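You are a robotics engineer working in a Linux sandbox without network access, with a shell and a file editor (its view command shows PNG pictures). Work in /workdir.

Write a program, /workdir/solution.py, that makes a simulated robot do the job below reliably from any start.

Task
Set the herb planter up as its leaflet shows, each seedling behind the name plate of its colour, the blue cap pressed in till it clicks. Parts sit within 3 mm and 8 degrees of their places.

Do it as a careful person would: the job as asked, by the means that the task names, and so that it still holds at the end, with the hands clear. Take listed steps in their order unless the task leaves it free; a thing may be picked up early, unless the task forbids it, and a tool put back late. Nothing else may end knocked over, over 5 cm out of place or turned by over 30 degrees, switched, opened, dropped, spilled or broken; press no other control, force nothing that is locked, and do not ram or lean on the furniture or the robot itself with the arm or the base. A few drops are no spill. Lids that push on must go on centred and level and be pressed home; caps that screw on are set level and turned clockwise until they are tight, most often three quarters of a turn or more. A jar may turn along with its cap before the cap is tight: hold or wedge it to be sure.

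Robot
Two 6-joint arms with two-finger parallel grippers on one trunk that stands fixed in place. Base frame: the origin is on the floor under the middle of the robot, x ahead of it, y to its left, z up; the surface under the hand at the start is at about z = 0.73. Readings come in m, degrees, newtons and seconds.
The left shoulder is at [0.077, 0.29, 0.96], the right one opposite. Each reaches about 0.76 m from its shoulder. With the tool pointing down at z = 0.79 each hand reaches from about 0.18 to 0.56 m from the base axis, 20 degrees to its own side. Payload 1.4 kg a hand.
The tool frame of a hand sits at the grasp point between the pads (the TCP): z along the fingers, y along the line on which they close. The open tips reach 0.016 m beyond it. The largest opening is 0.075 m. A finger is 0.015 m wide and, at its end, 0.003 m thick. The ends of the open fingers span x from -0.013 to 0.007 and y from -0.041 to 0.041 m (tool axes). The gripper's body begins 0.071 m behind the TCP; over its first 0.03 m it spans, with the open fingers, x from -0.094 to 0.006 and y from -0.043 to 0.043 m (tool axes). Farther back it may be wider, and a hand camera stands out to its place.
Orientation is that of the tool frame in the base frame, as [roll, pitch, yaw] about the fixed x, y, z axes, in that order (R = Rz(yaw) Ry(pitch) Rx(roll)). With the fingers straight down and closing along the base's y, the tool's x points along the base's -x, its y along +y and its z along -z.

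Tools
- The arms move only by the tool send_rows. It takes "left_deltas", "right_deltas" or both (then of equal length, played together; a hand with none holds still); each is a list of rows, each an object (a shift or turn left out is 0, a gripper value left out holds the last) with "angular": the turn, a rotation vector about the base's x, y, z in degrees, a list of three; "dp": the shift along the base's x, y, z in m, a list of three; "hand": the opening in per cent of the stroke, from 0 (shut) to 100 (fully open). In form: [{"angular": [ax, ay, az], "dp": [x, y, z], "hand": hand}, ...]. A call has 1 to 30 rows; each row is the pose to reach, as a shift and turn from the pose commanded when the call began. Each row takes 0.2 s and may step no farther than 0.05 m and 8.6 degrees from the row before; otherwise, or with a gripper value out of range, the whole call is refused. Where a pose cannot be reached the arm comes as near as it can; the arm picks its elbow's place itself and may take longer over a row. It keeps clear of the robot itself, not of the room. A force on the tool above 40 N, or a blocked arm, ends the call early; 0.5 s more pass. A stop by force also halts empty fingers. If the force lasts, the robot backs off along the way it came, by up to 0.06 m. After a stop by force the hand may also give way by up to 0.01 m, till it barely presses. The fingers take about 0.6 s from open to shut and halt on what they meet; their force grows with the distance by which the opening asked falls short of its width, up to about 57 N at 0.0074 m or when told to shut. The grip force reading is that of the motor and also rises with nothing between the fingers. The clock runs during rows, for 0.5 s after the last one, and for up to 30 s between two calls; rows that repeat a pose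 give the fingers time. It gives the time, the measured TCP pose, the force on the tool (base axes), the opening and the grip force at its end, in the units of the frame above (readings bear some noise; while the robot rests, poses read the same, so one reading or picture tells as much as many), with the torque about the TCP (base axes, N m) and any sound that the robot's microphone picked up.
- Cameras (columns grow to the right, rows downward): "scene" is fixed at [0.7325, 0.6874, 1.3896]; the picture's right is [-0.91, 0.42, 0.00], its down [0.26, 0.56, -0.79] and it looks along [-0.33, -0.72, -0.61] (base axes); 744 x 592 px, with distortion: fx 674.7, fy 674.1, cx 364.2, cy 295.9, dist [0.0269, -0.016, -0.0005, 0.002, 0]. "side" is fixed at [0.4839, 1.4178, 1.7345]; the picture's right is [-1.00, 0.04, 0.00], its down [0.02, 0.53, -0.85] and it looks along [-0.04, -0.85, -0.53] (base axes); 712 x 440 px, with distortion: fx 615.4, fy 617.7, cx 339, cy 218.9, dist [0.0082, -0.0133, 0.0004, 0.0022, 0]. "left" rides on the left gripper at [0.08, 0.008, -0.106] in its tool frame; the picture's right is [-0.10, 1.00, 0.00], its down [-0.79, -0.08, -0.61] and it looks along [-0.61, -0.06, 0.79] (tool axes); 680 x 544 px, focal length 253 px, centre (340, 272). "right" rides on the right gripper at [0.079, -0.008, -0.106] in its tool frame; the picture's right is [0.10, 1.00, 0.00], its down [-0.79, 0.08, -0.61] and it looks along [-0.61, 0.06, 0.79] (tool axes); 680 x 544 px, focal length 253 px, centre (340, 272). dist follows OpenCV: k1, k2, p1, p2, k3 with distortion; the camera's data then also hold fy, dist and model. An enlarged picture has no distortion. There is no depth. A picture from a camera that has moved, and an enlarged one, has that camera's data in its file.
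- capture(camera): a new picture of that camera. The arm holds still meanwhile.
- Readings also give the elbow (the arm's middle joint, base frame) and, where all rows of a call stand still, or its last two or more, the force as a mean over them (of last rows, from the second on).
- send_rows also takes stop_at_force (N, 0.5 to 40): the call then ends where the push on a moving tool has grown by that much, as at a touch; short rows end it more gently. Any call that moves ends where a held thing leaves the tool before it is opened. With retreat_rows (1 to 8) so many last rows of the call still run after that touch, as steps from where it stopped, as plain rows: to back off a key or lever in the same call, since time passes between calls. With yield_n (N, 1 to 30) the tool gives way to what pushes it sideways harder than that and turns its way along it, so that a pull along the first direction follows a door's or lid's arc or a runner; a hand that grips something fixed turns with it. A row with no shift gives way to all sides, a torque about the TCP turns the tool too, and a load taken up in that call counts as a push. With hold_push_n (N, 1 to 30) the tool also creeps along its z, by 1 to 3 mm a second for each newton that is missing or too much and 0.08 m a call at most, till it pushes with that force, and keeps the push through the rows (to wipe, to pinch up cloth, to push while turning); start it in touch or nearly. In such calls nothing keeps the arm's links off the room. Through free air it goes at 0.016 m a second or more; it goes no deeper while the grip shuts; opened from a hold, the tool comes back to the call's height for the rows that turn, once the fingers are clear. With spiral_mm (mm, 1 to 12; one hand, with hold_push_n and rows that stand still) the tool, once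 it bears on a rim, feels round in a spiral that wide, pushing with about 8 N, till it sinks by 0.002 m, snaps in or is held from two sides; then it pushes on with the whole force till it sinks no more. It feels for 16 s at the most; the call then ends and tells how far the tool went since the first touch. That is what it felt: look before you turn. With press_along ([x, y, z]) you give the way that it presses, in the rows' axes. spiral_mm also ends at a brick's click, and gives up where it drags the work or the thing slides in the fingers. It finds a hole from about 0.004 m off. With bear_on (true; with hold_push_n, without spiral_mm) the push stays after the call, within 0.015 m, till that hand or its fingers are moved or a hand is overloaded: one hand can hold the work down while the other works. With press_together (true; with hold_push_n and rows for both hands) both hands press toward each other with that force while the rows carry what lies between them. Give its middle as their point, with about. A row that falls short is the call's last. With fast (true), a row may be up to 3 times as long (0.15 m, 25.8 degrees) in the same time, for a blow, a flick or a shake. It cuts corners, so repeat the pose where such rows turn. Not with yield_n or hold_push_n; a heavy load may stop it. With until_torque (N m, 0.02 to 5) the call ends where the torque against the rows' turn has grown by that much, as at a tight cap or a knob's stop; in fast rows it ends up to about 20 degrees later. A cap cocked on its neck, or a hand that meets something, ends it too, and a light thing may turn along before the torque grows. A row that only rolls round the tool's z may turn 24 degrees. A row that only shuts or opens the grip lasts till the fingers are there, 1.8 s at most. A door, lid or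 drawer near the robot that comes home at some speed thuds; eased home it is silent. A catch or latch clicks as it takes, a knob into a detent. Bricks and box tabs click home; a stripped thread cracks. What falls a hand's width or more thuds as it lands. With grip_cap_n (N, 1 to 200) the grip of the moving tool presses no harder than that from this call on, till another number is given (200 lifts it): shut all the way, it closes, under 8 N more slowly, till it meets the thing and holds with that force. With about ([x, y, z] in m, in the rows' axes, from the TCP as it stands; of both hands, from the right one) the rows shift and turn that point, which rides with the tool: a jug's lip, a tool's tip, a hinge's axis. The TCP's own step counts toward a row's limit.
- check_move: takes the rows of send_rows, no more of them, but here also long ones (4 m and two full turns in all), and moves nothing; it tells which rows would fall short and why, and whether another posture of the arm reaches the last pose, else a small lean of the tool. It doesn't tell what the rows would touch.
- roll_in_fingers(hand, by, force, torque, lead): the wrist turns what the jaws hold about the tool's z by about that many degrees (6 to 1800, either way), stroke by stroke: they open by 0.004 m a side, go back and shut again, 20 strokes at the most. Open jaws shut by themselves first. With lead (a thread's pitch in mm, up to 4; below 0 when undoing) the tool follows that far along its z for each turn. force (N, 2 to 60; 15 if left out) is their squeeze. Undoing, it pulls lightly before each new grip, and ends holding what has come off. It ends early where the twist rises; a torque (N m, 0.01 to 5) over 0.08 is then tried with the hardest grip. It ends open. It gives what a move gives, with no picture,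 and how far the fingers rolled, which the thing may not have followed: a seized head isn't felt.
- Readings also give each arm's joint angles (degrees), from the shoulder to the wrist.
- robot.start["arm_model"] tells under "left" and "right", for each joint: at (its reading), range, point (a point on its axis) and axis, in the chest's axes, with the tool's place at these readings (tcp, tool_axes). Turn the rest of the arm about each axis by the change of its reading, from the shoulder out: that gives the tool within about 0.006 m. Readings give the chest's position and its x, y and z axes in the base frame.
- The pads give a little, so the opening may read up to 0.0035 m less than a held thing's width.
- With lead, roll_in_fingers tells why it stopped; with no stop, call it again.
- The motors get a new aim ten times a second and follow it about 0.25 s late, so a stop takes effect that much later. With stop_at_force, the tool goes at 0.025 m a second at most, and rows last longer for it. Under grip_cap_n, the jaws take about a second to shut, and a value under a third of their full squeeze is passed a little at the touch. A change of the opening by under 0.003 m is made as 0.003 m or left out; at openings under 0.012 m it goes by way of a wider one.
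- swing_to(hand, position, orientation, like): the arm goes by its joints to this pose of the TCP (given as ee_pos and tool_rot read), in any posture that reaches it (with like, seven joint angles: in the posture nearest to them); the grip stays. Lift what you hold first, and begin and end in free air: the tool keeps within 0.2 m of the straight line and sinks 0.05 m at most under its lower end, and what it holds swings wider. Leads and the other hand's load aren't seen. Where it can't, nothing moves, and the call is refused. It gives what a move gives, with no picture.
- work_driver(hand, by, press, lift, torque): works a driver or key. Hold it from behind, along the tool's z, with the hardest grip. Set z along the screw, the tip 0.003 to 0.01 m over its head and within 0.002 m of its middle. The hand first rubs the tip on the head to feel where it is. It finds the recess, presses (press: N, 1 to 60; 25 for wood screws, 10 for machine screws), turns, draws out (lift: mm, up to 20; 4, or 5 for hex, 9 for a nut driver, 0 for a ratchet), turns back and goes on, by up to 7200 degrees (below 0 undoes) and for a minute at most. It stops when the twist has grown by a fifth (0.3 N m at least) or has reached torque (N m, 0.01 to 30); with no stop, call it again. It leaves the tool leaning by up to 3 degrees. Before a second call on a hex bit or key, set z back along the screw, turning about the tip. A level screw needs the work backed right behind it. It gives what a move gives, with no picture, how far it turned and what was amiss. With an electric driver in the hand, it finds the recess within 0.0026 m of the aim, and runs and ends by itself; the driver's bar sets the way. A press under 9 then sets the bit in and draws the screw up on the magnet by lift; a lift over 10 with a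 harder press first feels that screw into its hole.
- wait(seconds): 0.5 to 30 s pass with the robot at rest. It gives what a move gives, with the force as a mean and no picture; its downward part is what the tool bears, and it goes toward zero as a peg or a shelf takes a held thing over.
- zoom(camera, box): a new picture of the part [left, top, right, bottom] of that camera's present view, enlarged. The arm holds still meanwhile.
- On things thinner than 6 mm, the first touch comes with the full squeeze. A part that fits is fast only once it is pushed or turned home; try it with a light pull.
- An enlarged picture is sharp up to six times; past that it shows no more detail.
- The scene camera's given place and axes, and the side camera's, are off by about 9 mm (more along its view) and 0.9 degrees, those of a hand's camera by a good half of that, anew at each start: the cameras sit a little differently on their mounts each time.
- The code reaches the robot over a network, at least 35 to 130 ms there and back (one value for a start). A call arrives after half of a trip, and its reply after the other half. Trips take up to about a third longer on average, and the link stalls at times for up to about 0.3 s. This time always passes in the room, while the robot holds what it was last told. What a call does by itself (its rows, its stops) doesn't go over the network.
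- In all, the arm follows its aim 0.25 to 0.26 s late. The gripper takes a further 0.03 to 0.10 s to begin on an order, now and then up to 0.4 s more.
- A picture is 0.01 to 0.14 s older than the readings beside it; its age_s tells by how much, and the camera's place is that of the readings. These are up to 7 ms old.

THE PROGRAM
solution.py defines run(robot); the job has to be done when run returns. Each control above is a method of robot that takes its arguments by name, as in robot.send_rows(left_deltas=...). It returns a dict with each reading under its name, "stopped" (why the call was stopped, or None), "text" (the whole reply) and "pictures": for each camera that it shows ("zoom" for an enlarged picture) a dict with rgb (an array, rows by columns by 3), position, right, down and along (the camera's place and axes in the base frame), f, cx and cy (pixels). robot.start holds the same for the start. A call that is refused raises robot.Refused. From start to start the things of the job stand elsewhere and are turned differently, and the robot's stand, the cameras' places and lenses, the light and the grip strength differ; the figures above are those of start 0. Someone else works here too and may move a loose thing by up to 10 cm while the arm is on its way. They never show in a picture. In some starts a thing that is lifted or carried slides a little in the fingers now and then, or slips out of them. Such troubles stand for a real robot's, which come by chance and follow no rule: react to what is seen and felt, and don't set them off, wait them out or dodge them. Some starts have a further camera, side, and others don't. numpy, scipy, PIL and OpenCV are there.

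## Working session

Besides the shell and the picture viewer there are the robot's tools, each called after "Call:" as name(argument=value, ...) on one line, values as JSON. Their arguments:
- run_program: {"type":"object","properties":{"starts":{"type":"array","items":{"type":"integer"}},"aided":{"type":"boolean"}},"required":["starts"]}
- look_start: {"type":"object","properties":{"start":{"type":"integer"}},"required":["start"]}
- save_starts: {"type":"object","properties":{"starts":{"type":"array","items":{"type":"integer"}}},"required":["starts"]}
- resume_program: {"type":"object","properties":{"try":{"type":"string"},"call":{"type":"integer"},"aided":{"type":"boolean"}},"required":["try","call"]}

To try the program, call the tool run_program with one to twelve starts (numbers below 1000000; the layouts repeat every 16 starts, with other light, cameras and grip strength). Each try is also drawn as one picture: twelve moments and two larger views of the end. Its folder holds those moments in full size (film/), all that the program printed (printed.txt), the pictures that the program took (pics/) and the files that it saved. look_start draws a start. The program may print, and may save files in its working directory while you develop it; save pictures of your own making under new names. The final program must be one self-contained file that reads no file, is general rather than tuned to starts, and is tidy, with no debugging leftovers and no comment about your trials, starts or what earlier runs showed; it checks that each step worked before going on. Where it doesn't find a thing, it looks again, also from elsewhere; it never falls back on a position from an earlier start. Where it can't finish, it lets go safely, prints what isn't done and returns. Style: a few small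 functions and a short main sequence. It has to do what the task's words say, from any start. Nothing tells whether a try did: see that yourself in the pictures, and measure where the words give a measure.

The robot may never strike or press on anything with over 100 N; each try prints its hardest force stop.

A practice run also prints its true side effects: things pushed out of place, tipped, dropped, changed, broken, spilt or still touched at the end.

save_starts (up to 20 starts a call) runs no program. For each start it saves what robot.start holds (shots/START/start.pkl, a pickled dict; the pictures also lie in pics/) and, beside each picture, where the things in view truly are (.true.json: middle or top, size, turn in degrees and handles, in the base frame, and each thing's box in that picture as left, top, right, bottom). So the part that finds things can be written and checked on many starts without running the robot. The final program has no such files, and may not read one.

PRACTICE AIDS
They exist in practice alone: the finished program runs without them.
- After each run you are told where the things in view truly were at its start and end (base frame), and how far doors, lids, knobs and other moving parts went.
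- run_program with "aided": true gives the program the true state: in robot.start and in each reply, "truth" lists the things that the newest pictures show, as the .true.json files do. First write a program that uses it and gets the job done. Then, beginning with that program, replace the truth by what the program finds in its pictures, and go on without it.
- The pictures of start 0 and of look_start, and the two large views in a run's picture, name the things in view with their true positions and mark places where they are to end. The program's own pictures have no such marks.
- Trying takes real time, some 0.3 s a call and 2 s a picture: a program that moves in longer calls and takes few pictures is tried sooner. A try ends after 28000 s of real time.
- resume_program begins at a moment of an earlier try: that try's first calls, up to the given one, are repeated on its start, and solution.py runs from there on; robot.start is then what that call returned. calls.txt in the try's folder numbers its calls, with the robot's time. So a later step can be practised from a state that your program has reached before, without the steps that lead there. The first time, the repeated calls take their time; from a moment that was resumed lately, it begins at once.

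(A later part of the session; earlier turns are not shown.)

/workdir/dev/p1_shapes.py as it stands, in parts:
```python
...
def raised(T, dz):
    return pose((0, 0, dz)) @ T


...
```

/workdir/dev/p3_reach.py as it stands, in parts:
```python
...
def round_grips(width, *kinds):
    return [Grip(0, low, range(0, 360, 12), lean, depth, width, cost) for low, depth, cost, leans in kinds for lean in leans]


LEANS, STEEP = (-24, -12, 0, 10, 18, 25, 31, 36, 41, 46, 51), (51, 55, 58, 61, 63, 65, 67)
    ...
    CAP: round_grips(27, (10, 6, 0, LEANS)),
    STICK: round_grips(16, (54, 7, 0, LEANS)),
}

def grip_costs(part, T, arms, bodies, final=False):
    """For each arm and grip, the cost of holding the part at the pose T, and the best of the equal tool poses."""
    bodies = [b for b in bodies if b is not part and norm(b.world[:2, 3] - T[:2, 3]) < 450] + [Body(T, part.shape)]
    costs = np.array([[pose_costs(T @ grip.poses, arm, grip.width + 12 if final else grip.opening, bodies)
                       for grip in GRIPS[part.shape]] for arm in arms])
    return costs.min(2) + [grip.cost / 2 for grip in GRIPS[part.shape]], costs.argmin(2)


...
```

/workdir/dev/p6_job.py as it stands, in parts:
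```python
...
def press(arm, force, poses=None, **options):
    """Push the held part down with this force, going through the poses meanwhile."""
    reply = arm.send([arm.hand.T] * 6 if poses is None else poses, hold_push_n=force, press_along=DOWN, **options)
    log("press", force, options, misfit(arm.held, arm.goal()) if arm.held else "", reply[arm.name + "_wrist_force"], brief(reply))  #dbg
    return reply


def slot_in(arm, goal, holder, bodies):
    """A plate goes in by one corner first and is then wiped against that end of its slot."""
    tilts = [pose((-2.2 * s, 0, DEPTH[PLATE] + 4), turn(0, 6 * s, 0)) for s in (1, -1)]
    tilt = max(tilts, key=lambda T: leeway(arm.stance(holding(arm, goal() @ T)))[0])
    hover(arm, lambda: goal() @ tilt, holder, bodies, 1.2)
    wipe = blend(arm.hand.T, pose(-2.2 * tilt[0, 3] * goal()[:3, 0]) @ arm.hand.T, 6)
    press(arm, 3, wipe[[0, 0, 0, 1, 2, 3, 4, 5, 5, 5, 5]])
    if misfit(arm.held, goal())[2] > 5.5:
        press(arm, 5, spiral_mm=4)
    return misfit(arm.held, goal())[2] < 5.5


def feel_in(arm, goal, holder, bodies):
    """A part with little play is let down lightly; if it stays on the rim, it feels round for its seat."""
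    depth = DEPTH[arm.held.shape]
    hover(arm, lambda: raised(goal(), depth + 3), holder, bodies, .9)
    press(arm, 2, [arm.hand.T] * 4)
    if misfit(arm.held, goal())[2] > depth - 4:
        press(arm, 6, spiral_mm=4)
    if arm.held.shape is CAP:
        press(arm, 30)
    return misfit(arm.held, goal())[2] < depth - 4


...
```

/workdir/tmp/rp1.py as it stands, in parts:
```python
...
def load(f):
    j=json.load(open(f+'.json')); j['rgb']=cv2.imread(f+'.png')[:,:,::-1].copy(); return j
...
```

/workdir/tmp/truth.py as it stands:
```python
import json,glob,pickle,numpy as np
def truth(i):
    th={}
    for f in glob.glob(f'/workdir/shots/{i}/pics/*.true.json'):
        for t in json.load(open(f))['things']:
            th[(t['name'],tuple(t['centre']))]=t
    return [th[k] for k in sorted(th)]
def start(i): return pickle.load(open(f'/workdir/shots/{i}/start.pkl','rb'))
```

Call:
run_program(starts=[11])

```text
start 11: the program ran to its end; ended at 288 s after 251 calls; force stops 0; side effects: none; picture: runs/020_start11/film.png
truly, at the start (base frame, m): planter lid middle [0.58, 0.218, 0.738], turned 149.0 degrees; growing cup middle [0.206, 0.146, 0.752], turned 152.0 degrees; basil seedling middle [0.633, -0.059, 0.772], turned 84.0 degrees; basil name plate middle [0.423, -0.07, 0.754], turned -61.0 degrees; growing cup middle [0.238, 0.258, 0.752], turned -168.0 degrees; chives seedling middle [0.713, -0.024, 0.772], turned -72.0 degrees; chives name plate middle [0.349, 0.061, 0.754], turned -61.0 degrees; growing cup middle [0.341, 0.271, 0.752], turned -46.0 degrees; thyme seedling middle [0.602, -0.116, 0.772], turned -37.0 degrees; thyme name plate middle [0.386, -0.004, 0.754], turned -61.0 degrees; dipstick middle [0.492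, -0.112, 0.77], turned -50.0 degrees; filler cap middle [0.555, -0.161, 0.74], turned -23.0 degrees; lemon jar middle [0.212, 0.361, 0.753], turned -45.0 degrees; plum jar middle [0.152, 0.301, 0.753], turned -63.0 degrees; fig jar middle [0.272, 0.421, 0.753], turned -27.0 degrees; planter trough middle [0.485, 0.075, 0.761], turned -45.0 degrees
truly, at the end (base frame, m): planter lid middle [0.496, 0.085, 0.793], turned -45.0 degrees; growing cup middle [0.206, 0.146, 0.752], turned 152.0 degrees; basil seedling middle [0.633, -0.059, 0.772], turned 84.0 degrees; basil name plate middle [0.392, 0.112, 0.756], turned -45.0 degrees; growing cup middle [0.238, 0.258, 0.752], turned -168.0 degrees; chives seedling middle [0.713, -0.024, 0.772], turned -72.0 degrees; chives name plate middle [0.437, 0.066, 0.756], turned -45.0 degrees; growing cup middle [0.341, 0.271, 0.752], turned -46.0 degrees; thyme seedling middle [0.602, -0.116, 0.772], turned -37.0 degrees; thyme name plate middle [0.483, 0.021, 0.756], turned -45.0 degrees; dipstick middle [0.492, -0.112, 0.77], turned -50.0 degrees; filler cap middle [0.557, 0.024, 0.804], turned -20.0 degrees; fig jar middle [0.272, 0.421, 0.753], turned -27.0 degrees; lemon jar middle [0.212, 0.361, 0.753], turned -45.0 degrees; address label middle [0.332, 0.53, 0.805], turned -45.0 degrees; plum jar middle [0.152, 0.301, 0.753], turned -63.0 degrees
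Trying again: the dipstick is out of reach.
Trying again: the dipstick is out of reach.
Trying again: the dipstick is out of reach.
Trying again: the dipstick is out of reach.
Trying again: the dipstick is out of reach.
Trying again: the dipstick is out of reach.
Trying again: the dipstick is out of reach.
Trying again: the dipstick is out of reach.
Not in place: dipstick, cup 1, cup 2, cup 3, basil seedling, chives seedling, thyme seedling.
```

```bash
cd /workdir; grep -v " find " runs/020_start11/log.txt | cut -c1-220 | sed -n 2,62p
```

```text
[1 40s] --- call 16 basil plate
[1 40s] basil plate left final width 4 [-44.  502.5 -13.8 161.2   6.8  15.8] [-27.8 365.3 -11.8 161.2   6.9  16. ]
[2 66s] pick 1.00 [ 9.4  9.5 47.2  0.4  0.1 -1.8] [-0.5  6.7 -4.   2.7 -1.8  0.5]
[3 72s] pick 1.02 [ 0.6  3.2 -1.8  0.3  0.4  0.2] [-0.3  7.5 -4.3  2.9 -1.8  0.6]
[4 78s] pick 0.90 [ 1.  -0.6  0.4  0.3 -0.3 -0.1] [-0.4  7.5 -4.8  3.  -2.   0.6]
[4 81s] held 2.90 0.82 [-0.   0.8  0.  -0.2 -0.   0.6]
[4 95s] refind basil plate 0.74 0.70 [-0.2 -0.   0.4 -0.   0.1  0. ]
[5 96s] hover [-3.7  2.2 23.3 -0.1  0.6  0.4] 1.06 [104.  95.  69.  94.  76.] [-0.8  0.9 -0.9 -0.6 -0.1  0.2]
[6 107s] hover [ 0.3  0.6 -0.6 -0.2 -0.1 -0.2] 1.08 [103.  95.  65. 102.  81.] [-0.7  0.9 -0.8 -0.6  0.1  0.3]
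[6 113s] press 3 {} [-1.  -1.7  7.7 -0.6  6.5  0.4] [1.9, -1.8, 5.3] 
[6 140s] press 5 {'spiral_mm': 4} [ 1.6 -3.2  2.7 -0.5  8.4  0.6] [2.8, -3.0, 5.4] the left tool went since the first touch: [-0.0013, 0.0022, -0.0045]
[6 143s] lower 0.00 [-0.8  1.2 -1.1  0.  -0.1 -0.1]
[6 145s]   ! None left hand out of reach, approached as far as the arm can: row 1 (row 1: the arm can't take that pose from this posture; short by 0.0 m and 5.0 degrees) []
[7 153s] placed [102. 107.  83.  97.  99.] [-0.5  0.2 -0.1  0.3 -0.5 -0.3]
[7 153s] --- call 50 basil plate
[7 153s] chives plate left final width 4 [-41.3 408.5 -19.5 177.6   2.   18.9] [-32.5 478.9 -17.5 177.6   2.   11.6]
[8 159s] pick 1.05 [ 2.5  1.3 50.7 -1.3  0.3 -1.3] [-0.4  5.1 -2.9  2.1 -1.7  0.7]
[9 164s] pick 0.98 [-1.9  2.6 -0.5  0.2  1.   0.5] [-0.1  5.4 -3.5  2.3 -1.2  0.9]
[10 168s] pick 1.00 [ 0.7  0.3 -0.   0.6 -0.4 -0.6] [-0.3  5.2 -2.6  2.3 -1.7  0.7]
[10 171s] held 3.20 0.93 [ 0.1  0.8  0.  -0.4  0.   0.8]
[10 182s] refind chives plate 0.72 0.75 [ 0.4 -0.  -0.1 -0.1 -0.9  0.1]
[11 182s] hover [-2.9  1.7 19.7 -0.6 -0.   0. ] 1.16 [106.  90.  69.  97.  67.] [ 0.6  0.8 -0.9 -0.7 -0.1  0.9]
[12 192s] hover [-0.8  0.2  1.2  0.2 -0.1 -0.3] 1.16 [ 99. 102.  90. 102.  84.] [ 0.8  0.8 -1.1 -0.7  0.2  1. ]
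[12 198s] press 3 {} [-0.1 -0.1  2.9 -0.2  6.2 -0.2] [4.5, -1.7, 4.8] 
[12 200s] lower 0.00 [-0.1 -0.3  0.4 -0.5 -0.   0. ]
[13 210s] placed [107. 102.  74. 100.  89.] [ 0.4  0.5 -0.6  0.3 -1.   0.3]
[13 210s] --- call 83 chives plate
[13 210s] thyme plate left final width 4 [-43.5 452.  -13.6 168.4   4.6  16.2] [-33.6 512.1 -11.6 168.2   3.6  10.5]
[14 216s] pick 0.93 [-0.7  3.7 45.5  0.4  0.9  0.3] [-0.2  7.2 -4.6  2.6 -1.3  0.7]
[15 220s] pick 0.94 [ 0.4  0.2  4.9 -0.4 -0.5 -0.7] [-0.2  6.2 -3.5  2.4 -1.4  0.6]
[16 224s] pick 1.04 [ 0.4  0.1  0.4 -0.2  0.2  0.1] [-0.1  5.9 -3.3  2.4 -1.2  0.6]
[16 227s] held 2.90 1.00 [ 0.   0.4  0.   0.1 -0.1 -0.4]
[16 237s] refind thyme plate 0.68 0.69 [-0.1 -0.3  0.1  0.4  0.   0.9]
[17 237s] hover [ 0.6  3.  19.9 -0.4 -0.9 -0.7] 1.09 [95. 93. 65. 31. 85.] [ 0.   0.3 -0.5  0.1  0.3 -0.1]
[17 245s] moving (array([ 1.1,  0. , -1.9]), array([ 0.2, -0.5,  0.3]))
[18 248s] hover [-2.1 -0.7 -0.   0.1  0.4 -0.2] 0.97 [ 92. 100.  55.  89.  61.] [ 0.1  0.2 -0.6 -0.   0.2  0.2]
[19 255s] hover [-1.  -0.6  0.9  0.1 -0.   0. ] 1.03 [ 98. 100.  59.  92.  76.] [ 0.2  0.2 -0.9  0.   0.2  0.3]
[19 258s] press 3 {} [-0.6 -1.1  2.2 -0.   6.4  0.2] [6.0, -3.4, 6.1] 
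[19 258s] lower 0.00 [-1.4  2.9  1.9 -4.5 -4.5  0.2]
[20 266s] placed [102.  48.  82. 102.  62.] [-0.7  0.2 -0.3  0.4 -0.6  0.3]
[20 266s] --- call 123 thyme plate
[20 266s] lid left final width 22 [-13.3 500.3 -36.1 177.3   1.8 106.9] [-21.5 496.9  18.1 177.3   1.8 -67.3]
[21 271s] pick 0.97 [-2.  -1.4 51.1 -0.6 -0.4 -0.2] [-1.1  5.8 -4.5  2.4 -1.9  0.1]
[22 275s] pick 1.00 [ 0.1 -0.8  1.4 -0.  -0.5 -0.1] [-1.   4.6 -3.6  2.1 -1.8  0. ]
[22 277s] held 20.30 0.77 [ 0.1  1.1  0.  -0.  -0.1 -0.1]
[23 295s] hover [-0.9  3.3 21.5 -1.  -0.3 -0.2] 1.17 [109.  93.  93.  99. 107.] [ 0.2  1.1 -0.2  0.1  0.1  0.1]
[24 303s] hover [-2.  -3.  -1.5 -0.5  0.7  0.1] 1.16 [108.  88.  96. 100. 108.] [-0.   1.   0.   0.2  0.1  0.1]
[25 310s] hover [-1.2  1.  -3.1 -0.1  0.2 -0. ] 1.10 [108.  87.  94.  94. 109.] [ 0.   1.  -0.1  0.1  0.1  0.1]
[26 318s] hover [ 0.7  0.1  3.6  0.1 -0.3 -0.2] 1.16 [108.  98.  93. 102. 109.] [ 0.1  1.1 -0.1  0.1  0.2  0.1]
[26 320s] press 2 {} [ 1.4 -0.2 11.2  0.2 -0.4 -0.2] [3.5, -0.8, 0.8] 
[26 345s] press 6 {'spiral_mm': 4} [ 0.8 -1.1 -3.4  0.7  0.1  0.7] [7.4, -1.8, 9.4] the left tool went since the first touch: [-0.0001, -0.0003, -0.0023]
[26 345s] lower 0.00 [-0.4 -1.6 -3.4  0.6 -0.4  0.7]
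[27 353s] placed [108.  83.  88. 106. 108.] [ 0.7  0.1  0.6  0.1  0.1 -0. ]
[27 353s] --- call 165 lid
[27 353s] cap right final width 27 [ 13.8 444.7 -39.7 144.   -7.4  -7.1] [ 33.5 522.8  23.  143.7   2.5   6.7]
[28 360s] pick 0.73 [ 0.5  0.7 46.8 -0.7  0.9  0.1] [ 0.4  0.  -1.1  1.3  1.8 -1.2]
[29 364s] pick 1.03 [-0.4 -1.8  1.8 -0.3 -0.6 -0.9] [ 0.4 -1.1 -1.3  1.1  2.1 -0.8]
[30 367s] pick 1.03 [ 0.4  0.2 -0.6 -0.1  0.2 -0.3] [ 0.5 -0.6 -1.4  1.2  2.2 -0.8]
[30 369s] held 25.50 1.00 [-0.5  0.3 -0.2  0.   0.1 -0.2]
[31 380s] hover [-0.8  0.8 20.2  0.8 -0.1  0.1] 0.97 [108.  90.  nan 100.  98.] [-0.3  0.2 -0.8  0.   0.4 -0.1]
[32 387s] hover [-3.1 -1.7 -2.2 -0.8  0.7 -0.4] 0.96 [104.  98.  nan  98.  88.] [-0.4  0.2 -0.6  0.1  0.4 -0.2]
```

```bash
cd /workdir; grep -v " find " runs/020_start11/log.txt | cut -c1-250 | sed -n 63,74p; cut -d' ' -f1-4 runs/020_start11/calls.txt | sed -n '160,200p' | tr '\n' ';'
```

```text
[33 394s] hover [-0.1 -0.5 -4.   0.1 -0.7 -0.2] 0.93 [99. 90. nan 88. 92.] [-0.3  0.1 -0.9  0.1 -0.4 -0.2]
[33 397s] press 2 {} [ 0.5 -0.   2.6  0.3 -1.   0. ] [0.2, 0.2, 2.1] 
[33 399s] press 30 {} [ 0.4 -0.5 -9.6  0.  -1.2 -0. ] [-13.0, -7.6, 28.7] heard: snap
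[33 399s] lower 2.00 [ -0.1  -0.5 -11.7   0.1  -1.2   0.5]
[33 409s] refind cap 0.70 0.83 [ 0.3 -0.2 -0.3 -0.1  0.6 -0.7]
[34 409s] placed [86. 43. nan 85. 64.] [ 0.1 -0.1  1.4 -0.4 -0.1 -0. ]
[34 409s] --- call 206 cap
[34 409s] TROUBLE the dipstick is out of reach
[35 421s] --- call 214 dipstick
[35 421s] TROUBLE the dipstick is out of reach
[36 431s] --- call 220 dipstick
[36 431s] TROUBLE the dipstick is out of reach
160 201.1 s send_rows;161 201.2 s capture;162 201.3 s zoom;163 201.4 s zoom;164 201.5 s zoom;165 201.6 s zoom;166 207.1 s send_rows;167 210.3 s send_rows;168 210.4 s capture;169 210.9 s zoom;170 213.9 s send_rows;171 213.9 s capture;172 214.1 s zoom;173 216.5 s send_rows;174 216.6 s capture;175 216.7 s zoom;176 218.3 s send_rows;177 218.4 s zoom;178 220.2 s send_rows;179 223.1 s send_rows;180 223.2 s capture;181 223.6 s capture;182 224.1 s zoom;183 224.2 s zoom;184 224.3 s zoom;185 224.4 s zoom;186 227.4 s send_rows;187 227.5 s capture;188 227.7 s zoom;189 227.8 s zoom;190 227.9 s zoom;191 228.1 s zoom;192 231.3 s send_rows;193 231.3 s capture;194 231.4 s zoom;195 231.6 s zoom;196 231.6 s zoom;197 231.7 s zoom;198 234.2 s send_rows;199 236.0 s send_rows;200 238.4 s send_rows;
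```

View /workdir/runs/020_start11/o035.jpg

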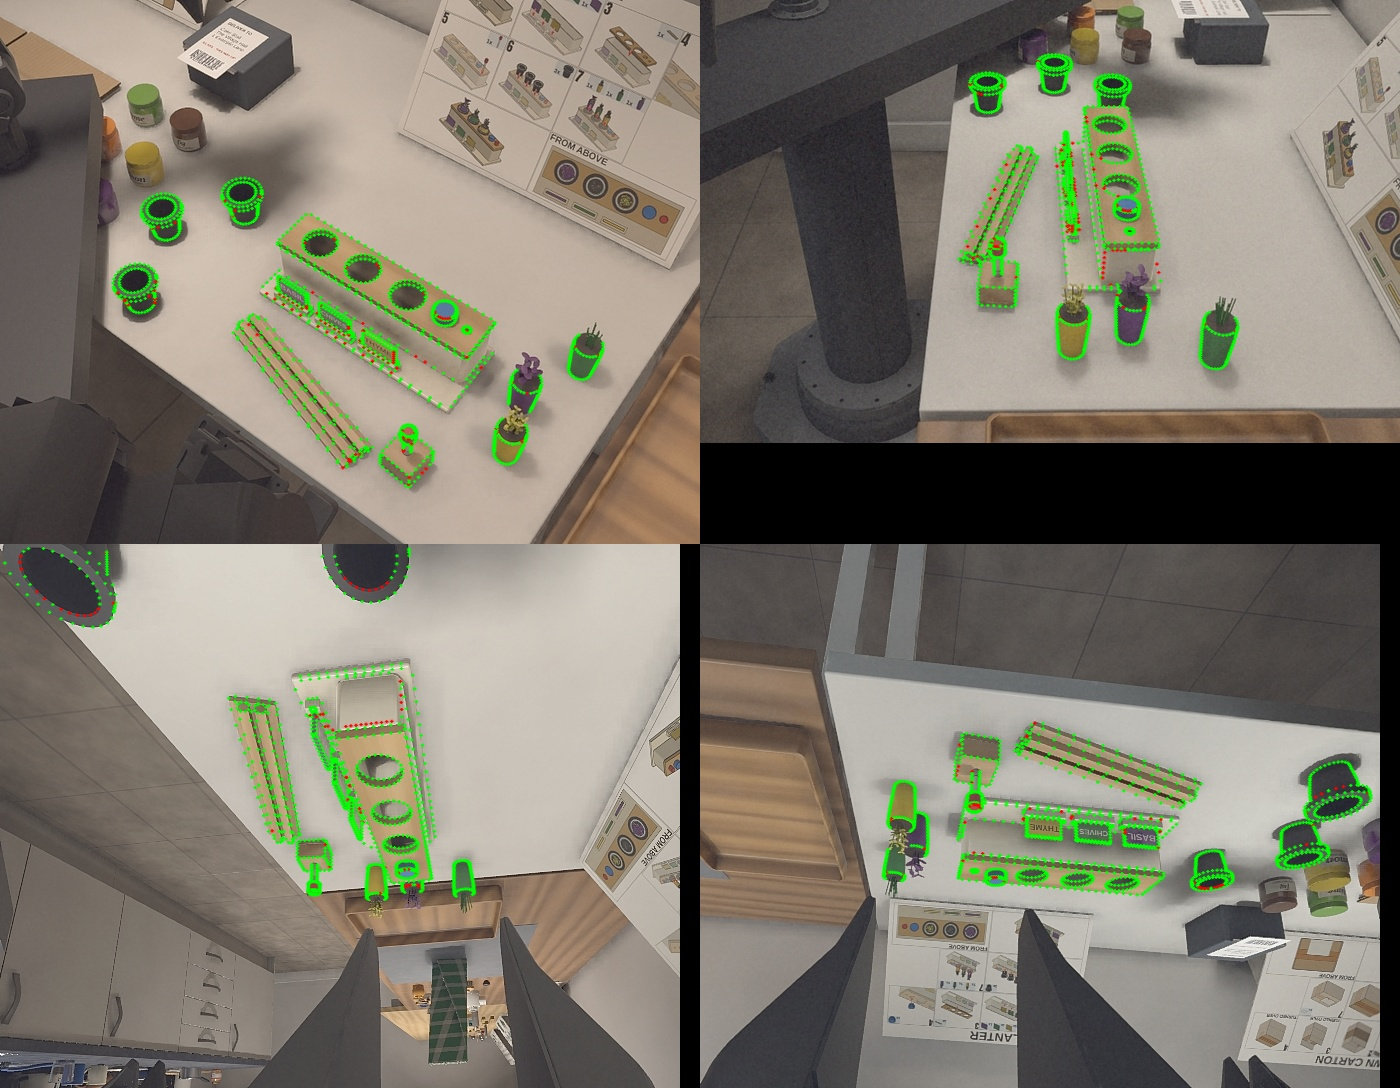

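```bash
cd /workdir; python3 - <<'E'
s=open('dev/p3_reach.py').read()
s=s.replace("STICK: round_grips(16, (54, 7, 0, LEANS))","STICK: round_grips(16, (57, 7, 0, LEANS))")
s=s.replace('''    bodies = [b for b in bodies if b is not part and norm''','''    T = raised(T, DROP.get(part.shape, 0) * final)
    bodies = [b for b in bodies if b is not part and norm''')
s=s.replace('''

def grip_costs(''','''DROP = {CUP: 7, POT: 7}  # these are let go so far above their seats, as the fingers reach below their rims


def grip_costs(''')
open('dev/p3_reach.py','w').write(s)
s=open('dev/p6_job.py').read()
s=s.replace("press(arm, 3, wipe[[0, 0, 0, 1, 2, 3, 4, 5, 5, 5, 5]])","press(arm, 4, wipe[[0, 0, 0, 0, 1, 2, 3, 4, 5, 5, 5, 5, 5, 5, 5]])")
s=s.replace("press(arm, 2, [arm.hand.T] * 4)","press(arm, 4, [arm.hand.T] * 8)")
s=s.replace("raised(goal(), depth + 3), holder","raised(goal(), depth + 4), holder")
open('dev/p6_job.py','w').write(s)
E
echo /workdir/runs/020_start11/cp206.pkl > dev/resume.txt
```

```text
(no output)
```

Call:
resume_program(try="020_start11", call=206)

```text
start 11: the program ran to its end; ended at 760 s after 422 calls; force stops 0; side effects: none; picture: runs/021_start11/film.png
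truly, at the start (base frame, m): planter lid middle [0.58, 0.218, 0.738], turned 149.0 degrees; growing cup middle [0.206, 0.146, 0.752], turned 152.0 degrees; basil seedling middle [0.633, -0.059, 0.772], turned 84.0 degrees; basil name plate middle [0.423, -0.07, 0.754], turned -61.0 degrees; growing cup middle [0.238, 0.258, 0.752], turned -168.0 degrees; chives seedling middle [0.713, -0.024, 0.772], turned -72.0 degrees; chives name plate middle [0.349, 0.061, 0.754], turned -61.0 degrees; growing cup middle [0.341, 0.271, 0.752], turned -46.0 degrees; thyme seedling middle [0.602, -0.116, 0.772], turned -37.0 degrees; thyme name plate middle [0.386, -0.004, 0.754], turned -61.0 degrees; dipstick middle [0.492, -0.112, 0.77], turned -50.0 degrees; filler cap middle [0.555, -0.161, 0.74], turned -23.0 degrees; lemon jar middle [0.212, 0.361, 0.753], turned -45.0 degrees; plum jar middle [0.152, 0.301, 0.753], turned -63.0 degrees; fig jar middle [0.272, 0.421, 0.753], turned -27.0 degrees; planter trough middle [0.485, 0.075, 0.761], turned -45.0 degrees
truly, at the end (base frame, m): planter lid middle [0.495, 0.085, 0.793], turned -45.0 degrees; growing cup middle [0.476, 0.106, 0.787], turned -108.0 degrees; basil seedling middle [0.431, 0.149, 0.811], turned 99.0 degrees; basil name plate middle [0.392, 0.112, 0.756], turned -45.0 degrees; growing cup middle [0.521, 0.06, 0.787], turned -18.0 degrees; chives seedling middle [0.477, 0.106, 0.811], turned -45.0 degrees; chives name plate middle [0.437, 0.066, 0.756], turned -45.0 degrees; growing cup middle [0.43, 0.15, 0.787], turned -79.0 degrees; thyme seedling middle [0.522, 0.06, 0.811], turned -9.0 degrees; thyme name plate middle [0.483, 0.021, 0.756], turned -45.0 degrees; dipstick middle [0.578, 0.003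, 0.783], turned -46.0 degrees; filler cap middle [0.556, 0.025, 0.804], turned -20.0 degrees; fig jar middle [0.272, 0.421, 0.753], turned -27.0 degrees; lemon jar middle [0.212, 0.361, 0.753], turned -45.0 degrees; address label middle [0.332, 0.53, 0.805], turned -45.0 degrees; plum jar middle [0.152, 0.301, 0.753], turned -63.0 degrees
Trying again: the dipstick is not where it was.
Trying again: the cup 2 is not where it was.
Trying again: the cup 2 is not where it was.
Trying again: the cup 2 is not where it was.
Trying again: the cup 2 is not where it was.
Trying again: the cup 2 is not where it was.
Trying again: the cup 2 is not where it was.
Trying again: the cup 2 is not where it was.
Trying again: the thyme seedling is not where it was.
Trying again: the thyme seedling is not where it was.
Trying again: the thyme seedling is not where it was.
Trying again: the thyme seedling is not where it was.
Trying again: the thyme seedling is not where it was.
Trying again: the thyme seedling is not where it was.
Trying again: the thyme seedling is not where it was.
Not in place: dipstick, chives seedling, thyme seedling.
```

```bash
cd /workdir; grep -v " find \|--- call" runs/021_start11/log.txt | cut -c1-200 | awk '{k=$3$4$5$6$7; if (k!=p[NR%3] || $3=="hover") print; p[NR%3]=k}' | head -75
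```

```text
[0 219s] dipstick left final width 16 [-42.4 527.7  14.3 143.5  -2.9  -5.3] [-27.3 526.1  24.8 143.4   4.2   4.8]
[1 227s] pick 0.80 [16.  19.9 41.6  2.4  0.6 -1.6] [-0.6  7.1 -6.7  2.7 -1.9  0.4]
[1 231s] refind dipstick 0.58 0.60 [-3.3  2.6 -0.   0.   0.  -0. ]
[2 231s] pick 0.59 [0.1 0.4 2.  0.3 0.1 0.2] [-0.3  9.6 -6.3  2.8 -1.5  0.6]
[2 231s] TROUBLE the dipstick is not where it was
[3 242s] dipstick left final width 16 [-43.3 527.   14.7 142.8  -3.2  -6.2] [-27.9 525.6  25.2 142.6   4.3   4. ]
[4 248s] pick 1.01 [ 6.6 11.3 43.7  1.4  1.2 -1.1] [-0.4  7.2 -5.5  2.6 -1.7  0.4]
[5 251s] pick 0.96 [ 1.7  1.   1.2 -0.   0.1  0.1] [-0.2  9.5 -4.7  3.1 -1.4  0.6]
[5 253s] held 14.50 0.89 [-0.1  2.1 -0.  -0.5  0.   0.1]
[5 262s] refind lid 0.74 1.03 [-0.3 -0.7 -0.  -0.   0.   0. ]
[5 262s] refind dipstick 0.68 0.67 [-0.8 -0.1  1.1 -0.2  1.1 -0. ]
[6 262s] hover [-5.7  3.8 13.6  0.4  0.3  0.2] 0.69 [102. 104.  12.  78.  14.] [-0.1  2.2  0.2 -0.4 -0.3  0. ]
[6 269s] refind lid 0.71 1.04 [-0.3 -0.6  0.  -0.   0.  -0. ]
[7 269s] hover [-0.5 -4.2  1.5  0.3  0.9 -0.4] 0.69 [102.  87. 106.  98.  95.] [-0.9  2.1  0.7 -0.5  0.9  0. ]
[7 276s] refind lid 0.68 1.05 [-0.1 -0.7  0.  -0.   0.  -0.1]
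[8 276s] hover [-0.4  0.1 -1.4  0.5  0.  -0.1] 0.68 [104.  88. 107. 100.  95.] [-0.9  2.   0.8 -0.6  1.1  0.1]
[8 279s] press 4 {} [ 0.1 -0.1 37.7  0.2 -0.3 -0. ] [1.6, 1.0, 2.3] 
[8 281s] lower 0.00 [0.7 0.4 0.7 0.2 0.2 0.4]
[9 287s] placed [98. 61. 81. 75. 87.] [-0.3 -1.   2.4 -0.3  0.6  0. ]
[9 288s] cup 1 left final width 51.40 [ -6.3 316.6  -9.1 177.    1.9   4.5] [-24.  432.5  25.4 177.1   1.7  20.2]
[10 292s] pick 0.79 [-1.6 -2.3 52.3 -1.2 -0.3 -0.1] [-1.   5.6 -3.8  2.3 -1.4 -0.1]
[11 294s] pick 0.86 [ 0.1 -1.2  0.1  0.1  0.   0.1] [-1.1  5.2 -3.2  2.1 -1.5 -0.1]
[11 297s] held 48.10 0.65 [ 0.3 -0.6  0.1  0.5  0.3 -0.5]
[11 306s] refind cup 1 0.63 0.79 [-0.2 -0.4  0.4 -0.5  0.1  1.2]
[12 307s] hover [ 1.2  4.1 20.6  1.2 -0.3 -1.4] 0.96 [85. 69. 72. 78. 82.] [ 0.  -1.2  0.6 -0.3  0.6  0.7]
[12 316s] refind cup 1 0.77 0.76 [ 0.   0.  -0.3 -0.  -0.  -3.4]
[13 316s] hover [-2.6  0.2 -1.2 -0.1  0.4 -0.4] 0.93 [93. 71. 68. 75. 88.] [ 0.3 -1.3 -0.  -0.4  0.5  0.7]
[14 325s] hover [ 1.9 -0.6 -0.2  0.1  0.1 -0.1] 1.02 [96. 69. 58. 79. 91.] [ 0.3 -1.2  0.  -0.4  0.5  0.7]
[14 328s] lower 7.00 [-0.8  1.   1.2  0.  -0.2  0.4]
[15 335s] placed [102.  59.  88.  81.  98.] [-0.2 -0.7  0.7 -0.1  0.2 -0. ]
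[15 336s] cup 2 left final width 51.40 [-37.2 273.9 -23.9 188.6   7.  -25.9] [-34.1 473.5  10.3 181.9  -9.8  69.6]
[15 341s] moving (array([ 0.5, -1.3, -1.7]), array([-0.1, -0.5,  0.5]))
[15 342s] refind cup 2 0.70 0.65 [ 1.2 -0.8 -0.   0.   0.  -0. ]
[16 343s] pick 0.70 [ 2.9  1.4 50.   0.6 -0.2  0.1] [-0.9  7.7 -4.6  2.4 -2.3  0.1]
[16 347s] refind cup 2 0.51 0.50 [-0.  0. -0.  0.  0. -0.]
[17 347s] pick 0.48 [-0.1  0.4  1.  -0.4  1.  -0.2] [-0.4  8.1 -4.1  2.6 -1.9  0.6]
[17 347s] TROUBLE the cup 2 is not where it was
[18 359s] cup 2 left final width 51.40 [-36.1 275.1 -23.4 189.4   7.3 -24.3] [ -13.9  430.6   10.5  176.1   14.  -101.6]
[19 366s] pick 0.89 [ 6.5  4.7 48.7 -1.   0.1 -1.2] [-0.5  3.1 -2.2  1.1 -2.1  0.5]
[19 370s] refind cup 2 0.48 0.47 [ 0.1  0.  -0.  -0.  -0.   0. ]
[20 370s] pick 0.48 [ 0.3 -0.4 -0.6  0.1 -0.1 -0.2] [-0.4  4.3 -2.4  1.4 -2.   0.7]
[20 370s] TROUBLE the cup 2 is not where it was
[21 383s] cup 2 left final width 51.40 [-36.1 275.1 -24.2 189.3   7.3 -24.3] [ -14.   431.     9.8  176.1   13.9 -101.6]
[21 389s] moving (array([ 0.5, -1.1, -1.6]), array([-0.1, -0.4,  0.3]))
[21 392s] refind cup 2 0.31 0.80 [-4.5 -5.  -0.  -0.  -0.  -0. ]
[22 392s] pick 0.86 [ 6.7  5.  45.3 -0.2 -0.1 -0.5] [-1.7  5.3 -4.7  1.8 -2.  -1.1]
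[22 396s] refind cup 2 0.60 0.58 [ 0. -0. -0. -0.  0. -0.]
[23 396s] pick 0.59 [ 0.3  0.   1.9 -0.1  0.3 -0.3] [-1.6  4.6 -2.8  1.6 -2.  -1. ]
[23 396s] TROUBLE the cup 2 is not where it was
[23 408s] refind cup 2 0.51 1.01 [ 6.4  4.9 -0.  -0.  -0.  -0. ]
[24 410s] cup 2 left final width 51.40 [-36.1 275.3 -24.  189.5   7.3 -24.2] [ -14.   431.1   10.   176.2   13.9 -101.5]
[25 417s] pick 0.90 [ 5.9  4.4 49.4 -0.8 -0.1 -1.4] [-0.5  3.  -2.1  1.2 -2.1  0.5]
[25 421s] refind cup 2 0.46 0.47 [ 0.1  0.  -0.  -0.  -0.   0. ]
[26 421s] pick 0.47 [-0.1  1.4 -1.1  0.4 -0.2 -0.2] [-0.4  3.2 -2.2  1.3 -2.1  0.7]
[26 421s] TROUBLE the cup 2 is not where it was
[27 433s] cup 2 left final width 51.40 [-36.3 274.4 -24.3 189.3   7.2 -24.5] [ -14.2  430.4    9.8  176.    13.8 -101.8]
[28 441s] pick 0.90 [ 7.2  5.6 48.  -0.6 -0.3 -1.3] [-0.6  3.6 -2.8  1.1 -2.3  0.3]
[28 445s] refind cup 2 0.47 0.47 [ 0.1  0.  -0.  -0.   0.   0. ]
[29 445s] pick 0.46 [-0.5 -0.8  0.5 -0.  -0.1  0.2] [-0.3  3.6 -2.5  1.4 -2.1  0.7]
[29 445s] TROUBLE the cup 2 is not where it was
[30 460s] cup 2 left final width 51.40 [-36.2 274.1 -23.8 189.1   7.2 -24.5] [ -14.1  430.2   10.4  175.9   13.8 -101.8]
[31 468s] pick 0.90 [ 5.2  4.5 48.3 -0.8 -0.5 -1.2] [-0.6  2.5 -2.6  1.  -2.4  0.3]
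[31 473s] refind cup 2 0.49 0.50 [ 0.  0. -0. -0. -0.  0.]
[32 474s] pick 0.50 [-0.2  0.5 -1.1  0.2  0.3  0.3] [-0.3  3.2 -2.1  1.3 -2.1  0.7]
[32 474s] TROUBLE the cup 2 is not where it was
[33 487s] cup 2 left final width 51.40 [-36.1 273.8 -24.3 189.3   7.2 -24.5] [ -14.1  430.     9.9  176.    13.8 -101.9]
[34 496s] pick 0.89 [ 6.1  5.2 48.5 -1.  -0.2 -1.1] [-0.5  2.  -2.   1.2 -2.2  0.6]
[34 500s] refind cup 2 0.58 0.58 [ 0.  0. -0. -0. -0.  0.]
[35 501s] pick 0.58 [ 1.9  0.4 -0.8  0.1 -0.1 -0.1] [-0.3  2.9 -2.2  1.3 -2.1  0.9]
[35 501s] TROUBLE the cup 2 is not where it was
[36 513s] cup 2 left final width 51.40 [-36.1 274.1 -24.1 189.3   7.3 -24.4] [ -14.   430.4   10.1  176.    13.8 -101.8]
[37 521s] pick 0.72 [ 3.3  4.6 49.1 -0.9 -0.6 -1.4] [-0.6  1.5 -2.1  0.6 -2.5  0.6]
[37 525s] refind cup 2 0.66 0.66 [ 0.  0. -0. -0. -0. -0.]
[38 525s] pick 0.66 [ 1.1  0.2 -0.9  0.   0.3 -0.3] [-0.4  1.7 -1.9  0.9 -2.2  0.9]
[38 529s] held 47.00 0.30 [ 0.   0.4 -0.  -0.3 -0.  -0. ]
```

View /workdir/runs/021_start11/o026.jpg

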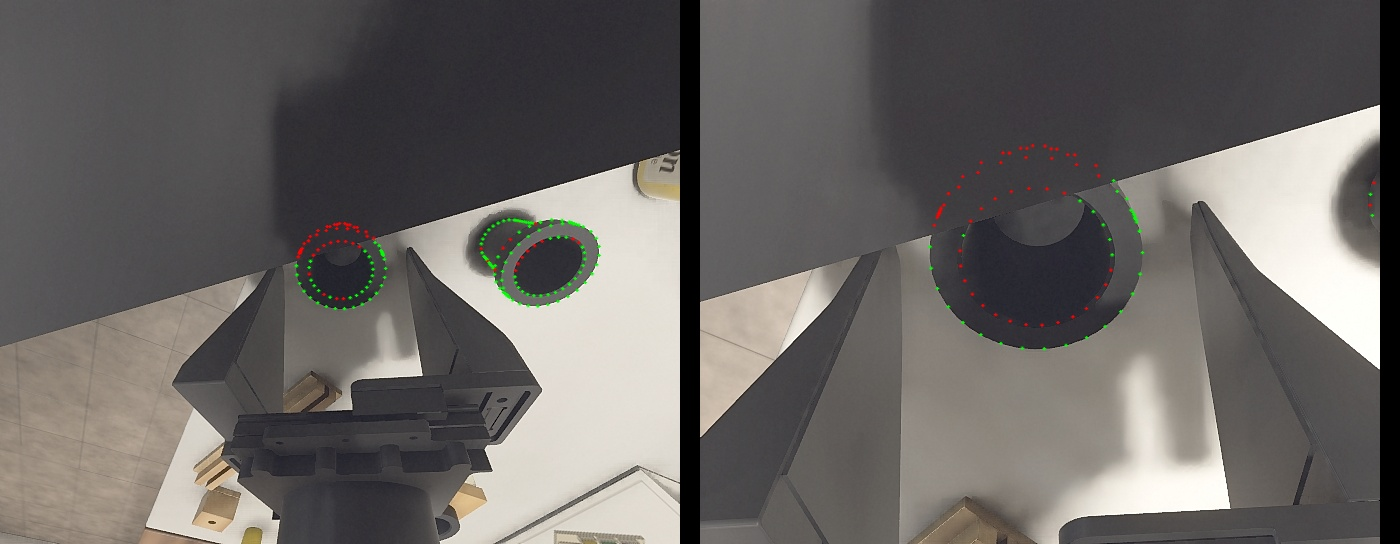

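View /workdir/runs/021_start11/o002.jpg

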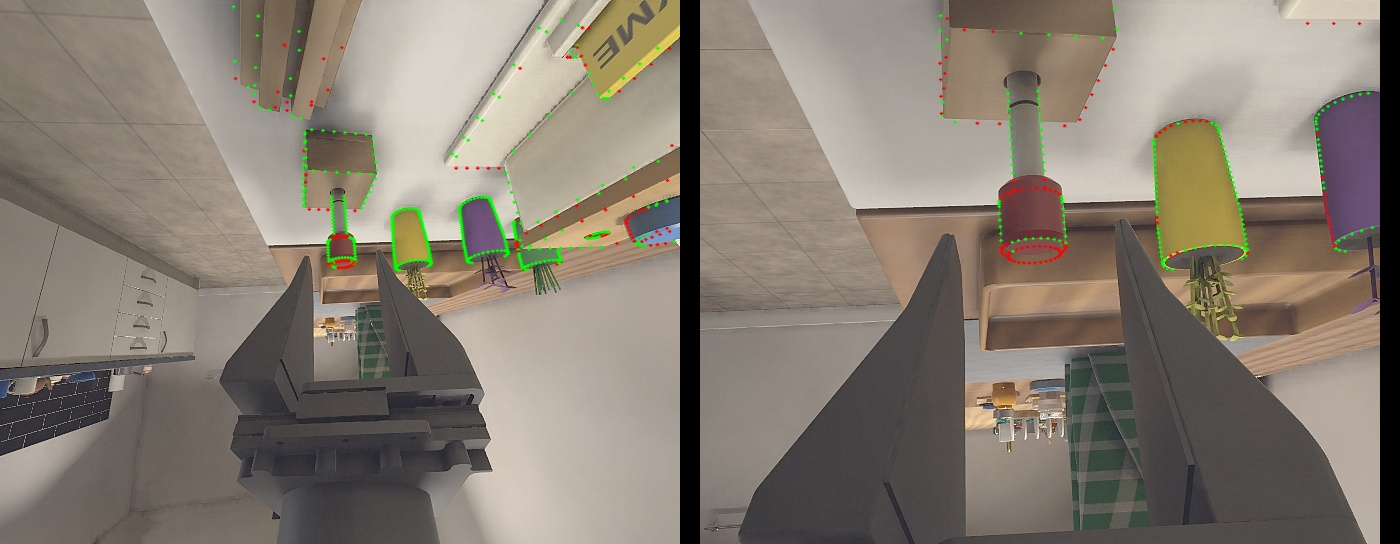

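```bash
cd /workdir; grep -v " find \|--- call" runs/021_start11/log.txt | cut -c1-170 | grep -A12 "thyme seedling.*final" | head -14;  grep -v " find \|--- call" runs/021_start11/log.txt | cut -c1-170 | tail -9; grep "placed\|seedling.*final" runs/021_start11/log.txt | cut -c1-170 | sed -n 3,12p
```

```text
[57 738s] thyme seedling right final width 32 [ 18.6 514.9  -7.5 147.6   1.5   7.2] [ 37.2 527.5  31.  147.4  -2.9   0.4]
[58 743s] pick 0.88 [-4.1 -2.4 46.8  0.8 -1.5 -0.6] [ 0.5 -6.9 -6.2 -0.7  1.8 -0.5]
[59 746s] pick 1.07 [ 2.   1.3 -0.2 -0.4  1.2  0. ] [ 0.6 -1.5 -5.7  0.9  2.1 -0.5]
[59 748s] held 31.00 0.99 [0.4 1.3 0.  0.8 0.5 0.7]
[59 758s] refind cup 3 0.77 0.80 [-0.4  0.7  0.1  0.6  0.2  0.2]
[59 758s] refind thyme seedling 0.56 0.55 [-0.   0.   0.  -0.2  0.  -0.4]
[60 759s] hover [-5.8 -1.3 15.9 -0.5  1.8 -0. ] 0.81 [95. 96. 19. 32. 11.] [ 0.6  1.3 -0.   0.8  0.6  0.7]
[60 770s] refind thyme seedling 0.60 0.63 [ 0.1  0.   0.4 -0.1 -0.2 -0.1]
[61 771s] hover [ 3.3  0.   1.5 -0.1 -1.2  0.2] 0.87 [108. 101. 106.  79.  65.] [ 0.6  1.4  1.2  0.9 -0.1  0.7]
[62 782s] hover [-0.   0.7  1.8 -0.   0.   0.2] 0.83 [108. 101. 106.  81.  67.] [ 0.5  1.4  1.4  1.  -0.   0.6]
[62 789s] lower 4.00 [ 0.7  0.2  2.2  0.1 -0.1  0.3]
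[62 799s] refind thyme seedling 0.63 0.94 [-1.4 -1.7  2.  -1.9  1.9 -1.2]
[63 800s] placed [72. 23. 61. 66. 94.] [-1.  -1.7  3.2 -1.9  2.   0. ]
[63 801s] thyme seedling left final width 32 [-25.1 503.5  41.  160.7   3.5  -4.2] [-26.2 503.9  38.1 161.    0.2  -5.5]
[72 893s] TROUBLE the thyme seedling is not where it was
[72 898s] moving (array([-1.7, -0.2, -1.1]), array([-0.2,  0.3,  0.1]))
[73 904s] thyme seedling left final width 32 [-24.3 501.7  40.2 160.2  11.7  17. ] [-26.3 504.4  38.2 160.7   0.3  -5.6]
[74 910s] pick 0.69 [ 5.5  9.1 50.  -3.9  0.6 -0.2] [-0.6  4.7 -2.9  2.3 -1.9  0.3]
[74 910s] TROUBLE the thyme seedling is not where it was
[75 922s] thyme seedling left final width 32 [-25.7 505.4  42.4 160.8   5.1   5.2] [-26.4 503.8  38.2 160.5   0.4  -5.5]
[75 931s] refind thyme seedling 0.63 0.85 [ 1.6 -0.1 -2.1  0.9  0.1  0.7]
[76 931s] pick 0.73 [ 0.8 10.7 50.5 -2.8 -1.7 -1.5] [-0.4  4.2 -3.3  2.2 -1.6  0.6]
[76 931s] TROUBLE the thyme seedling is not where it was
[41 572s] placed [103.  63.  76.  91.  97.] [ 0.5 -0.   0.6  0.2 -0.2 -0. ]
[46 631s] placed [104.  65.  82.  82.  95.] [ 0.3 -0.1  0.8 -0.2 -0.2  0. ]
[46 632s] basil seedling right final width 32 [ 20.  543.  -21.6 139.7 -12.  -11.3] [ 50.  504.4  17.4 139.1  -2.    0.4]
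[51 683s] placed [66. 62. 60. 76. 83.] [ 1.5 -0.6  2.1  0.5 -0.7  0. ]
[51 683s] chives seedling right final width 32 [ 24.5 581.  -49.7 121.2   9.    7.8] [ 45.3 452.9 -11.  120.9   3.9   4.9]
[57 737s] placed [96. 58. 82. 77. 87.] [ 0.8 -0.5  2.5  0.   0.4 -0. ]
[57 738s] thyme seedling right final width 32 [ 18.6 514.9  -7.5 147.6   1.5   7.2] [ 37.2 527.5  31.  147.4  -2.9   0.4]
[63 800s] placed [72. 23. 61. 66. 94.] [-1.  -1.7  3.2 -1.9  2.   0. ]
[63 801s] thyme seedling left final width 32 [-25.1 503.5  41.  160.7   3.5  -4.2] [-26.2 503.9  38.1 161.    0.2  -5.5]
[65 829s] thyme seedling left final width 32 [-24.7 502.9  38.1 168.1  23.1  67.3] [-26.5 482.2  36.  153.6  -0.6  -5.3]
```

```bash
cd /workdir; ls runs/021_start11/film | tr '\n' ' '; python3 - <<'E'
import cv2
im=cv2.imread('runs/021_start11/film.png'); print(im.shape)
E
cat runs/021_start11/*.true.json 2>/dev/null | head -c 300; ls runs/021_start11 | grep -v "jpg\|pkl"; python3 - <<'E'
import sys; sys.path.insert(0,'/workdir/tmp')
from truth import *
for t in truth(11):
    print({k:v for k,v in t.items() if k not in ('box',)}) if t['name'] in ('dipstick','filler cap','planter lid','basil seedling','planter trough') else 0
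print(json.load(open('/workdir/shots/11/pics/000_scene.true.json')).keys())
E
```

```text
00_0s.png 01_47s.png 02_85s.png 03_112s.png 04_143s.png 05_198s.png 06_249s.png 07_321s.png 08_401s.png 09_501s.png 10_622s.png 11_760s.png (1000, 1280, 3)
calls.txt
film
film.png
log.txt
pics
printed.txt
solution.py
{'name': 'basil seedling', 'centre': [0.633, -0.059, 0.772], 'size': [0.032, 0.032, 0.085], 'yaw': 84.0, 'tilt': 0, 'foot_top_z': [0.73, 0.815]}
{'name': 'dipstick', 'centre': [0.492, -0.112, 0.77], 'size': [0.016, 0.016, 0.068], 'yaw': -50.0, 'tilt': 0, 'foot_top_z': [0.736, 0.804]}
{'name': 'filler cap', 'centre': [0.555, -0.161, 0.74], 'size': [0.027, 0.027, 0.02], 'yaw': -23.0, 'tilt': 0, 'foot_top_z': [0.73, 0.75]}
{'name': 'planter lid', 'centre': [0.58, 0.218, 0.738], 'size': [0.27, 0.058, 0.016], 'yaw': 149.0, 'tilt': 0, 'foot_top_z': [0.73, 0.746]}
{'name': 'planter trough', 'centre': [0.485, 0.075, 0.761], 'size': [0.28, 0.104, 0.062], 'yaw': -45.0, 'tilt': 0, 'foot_top_z': [0.73, 0.792]}
dict_keys(['time_s', 'things'])
```

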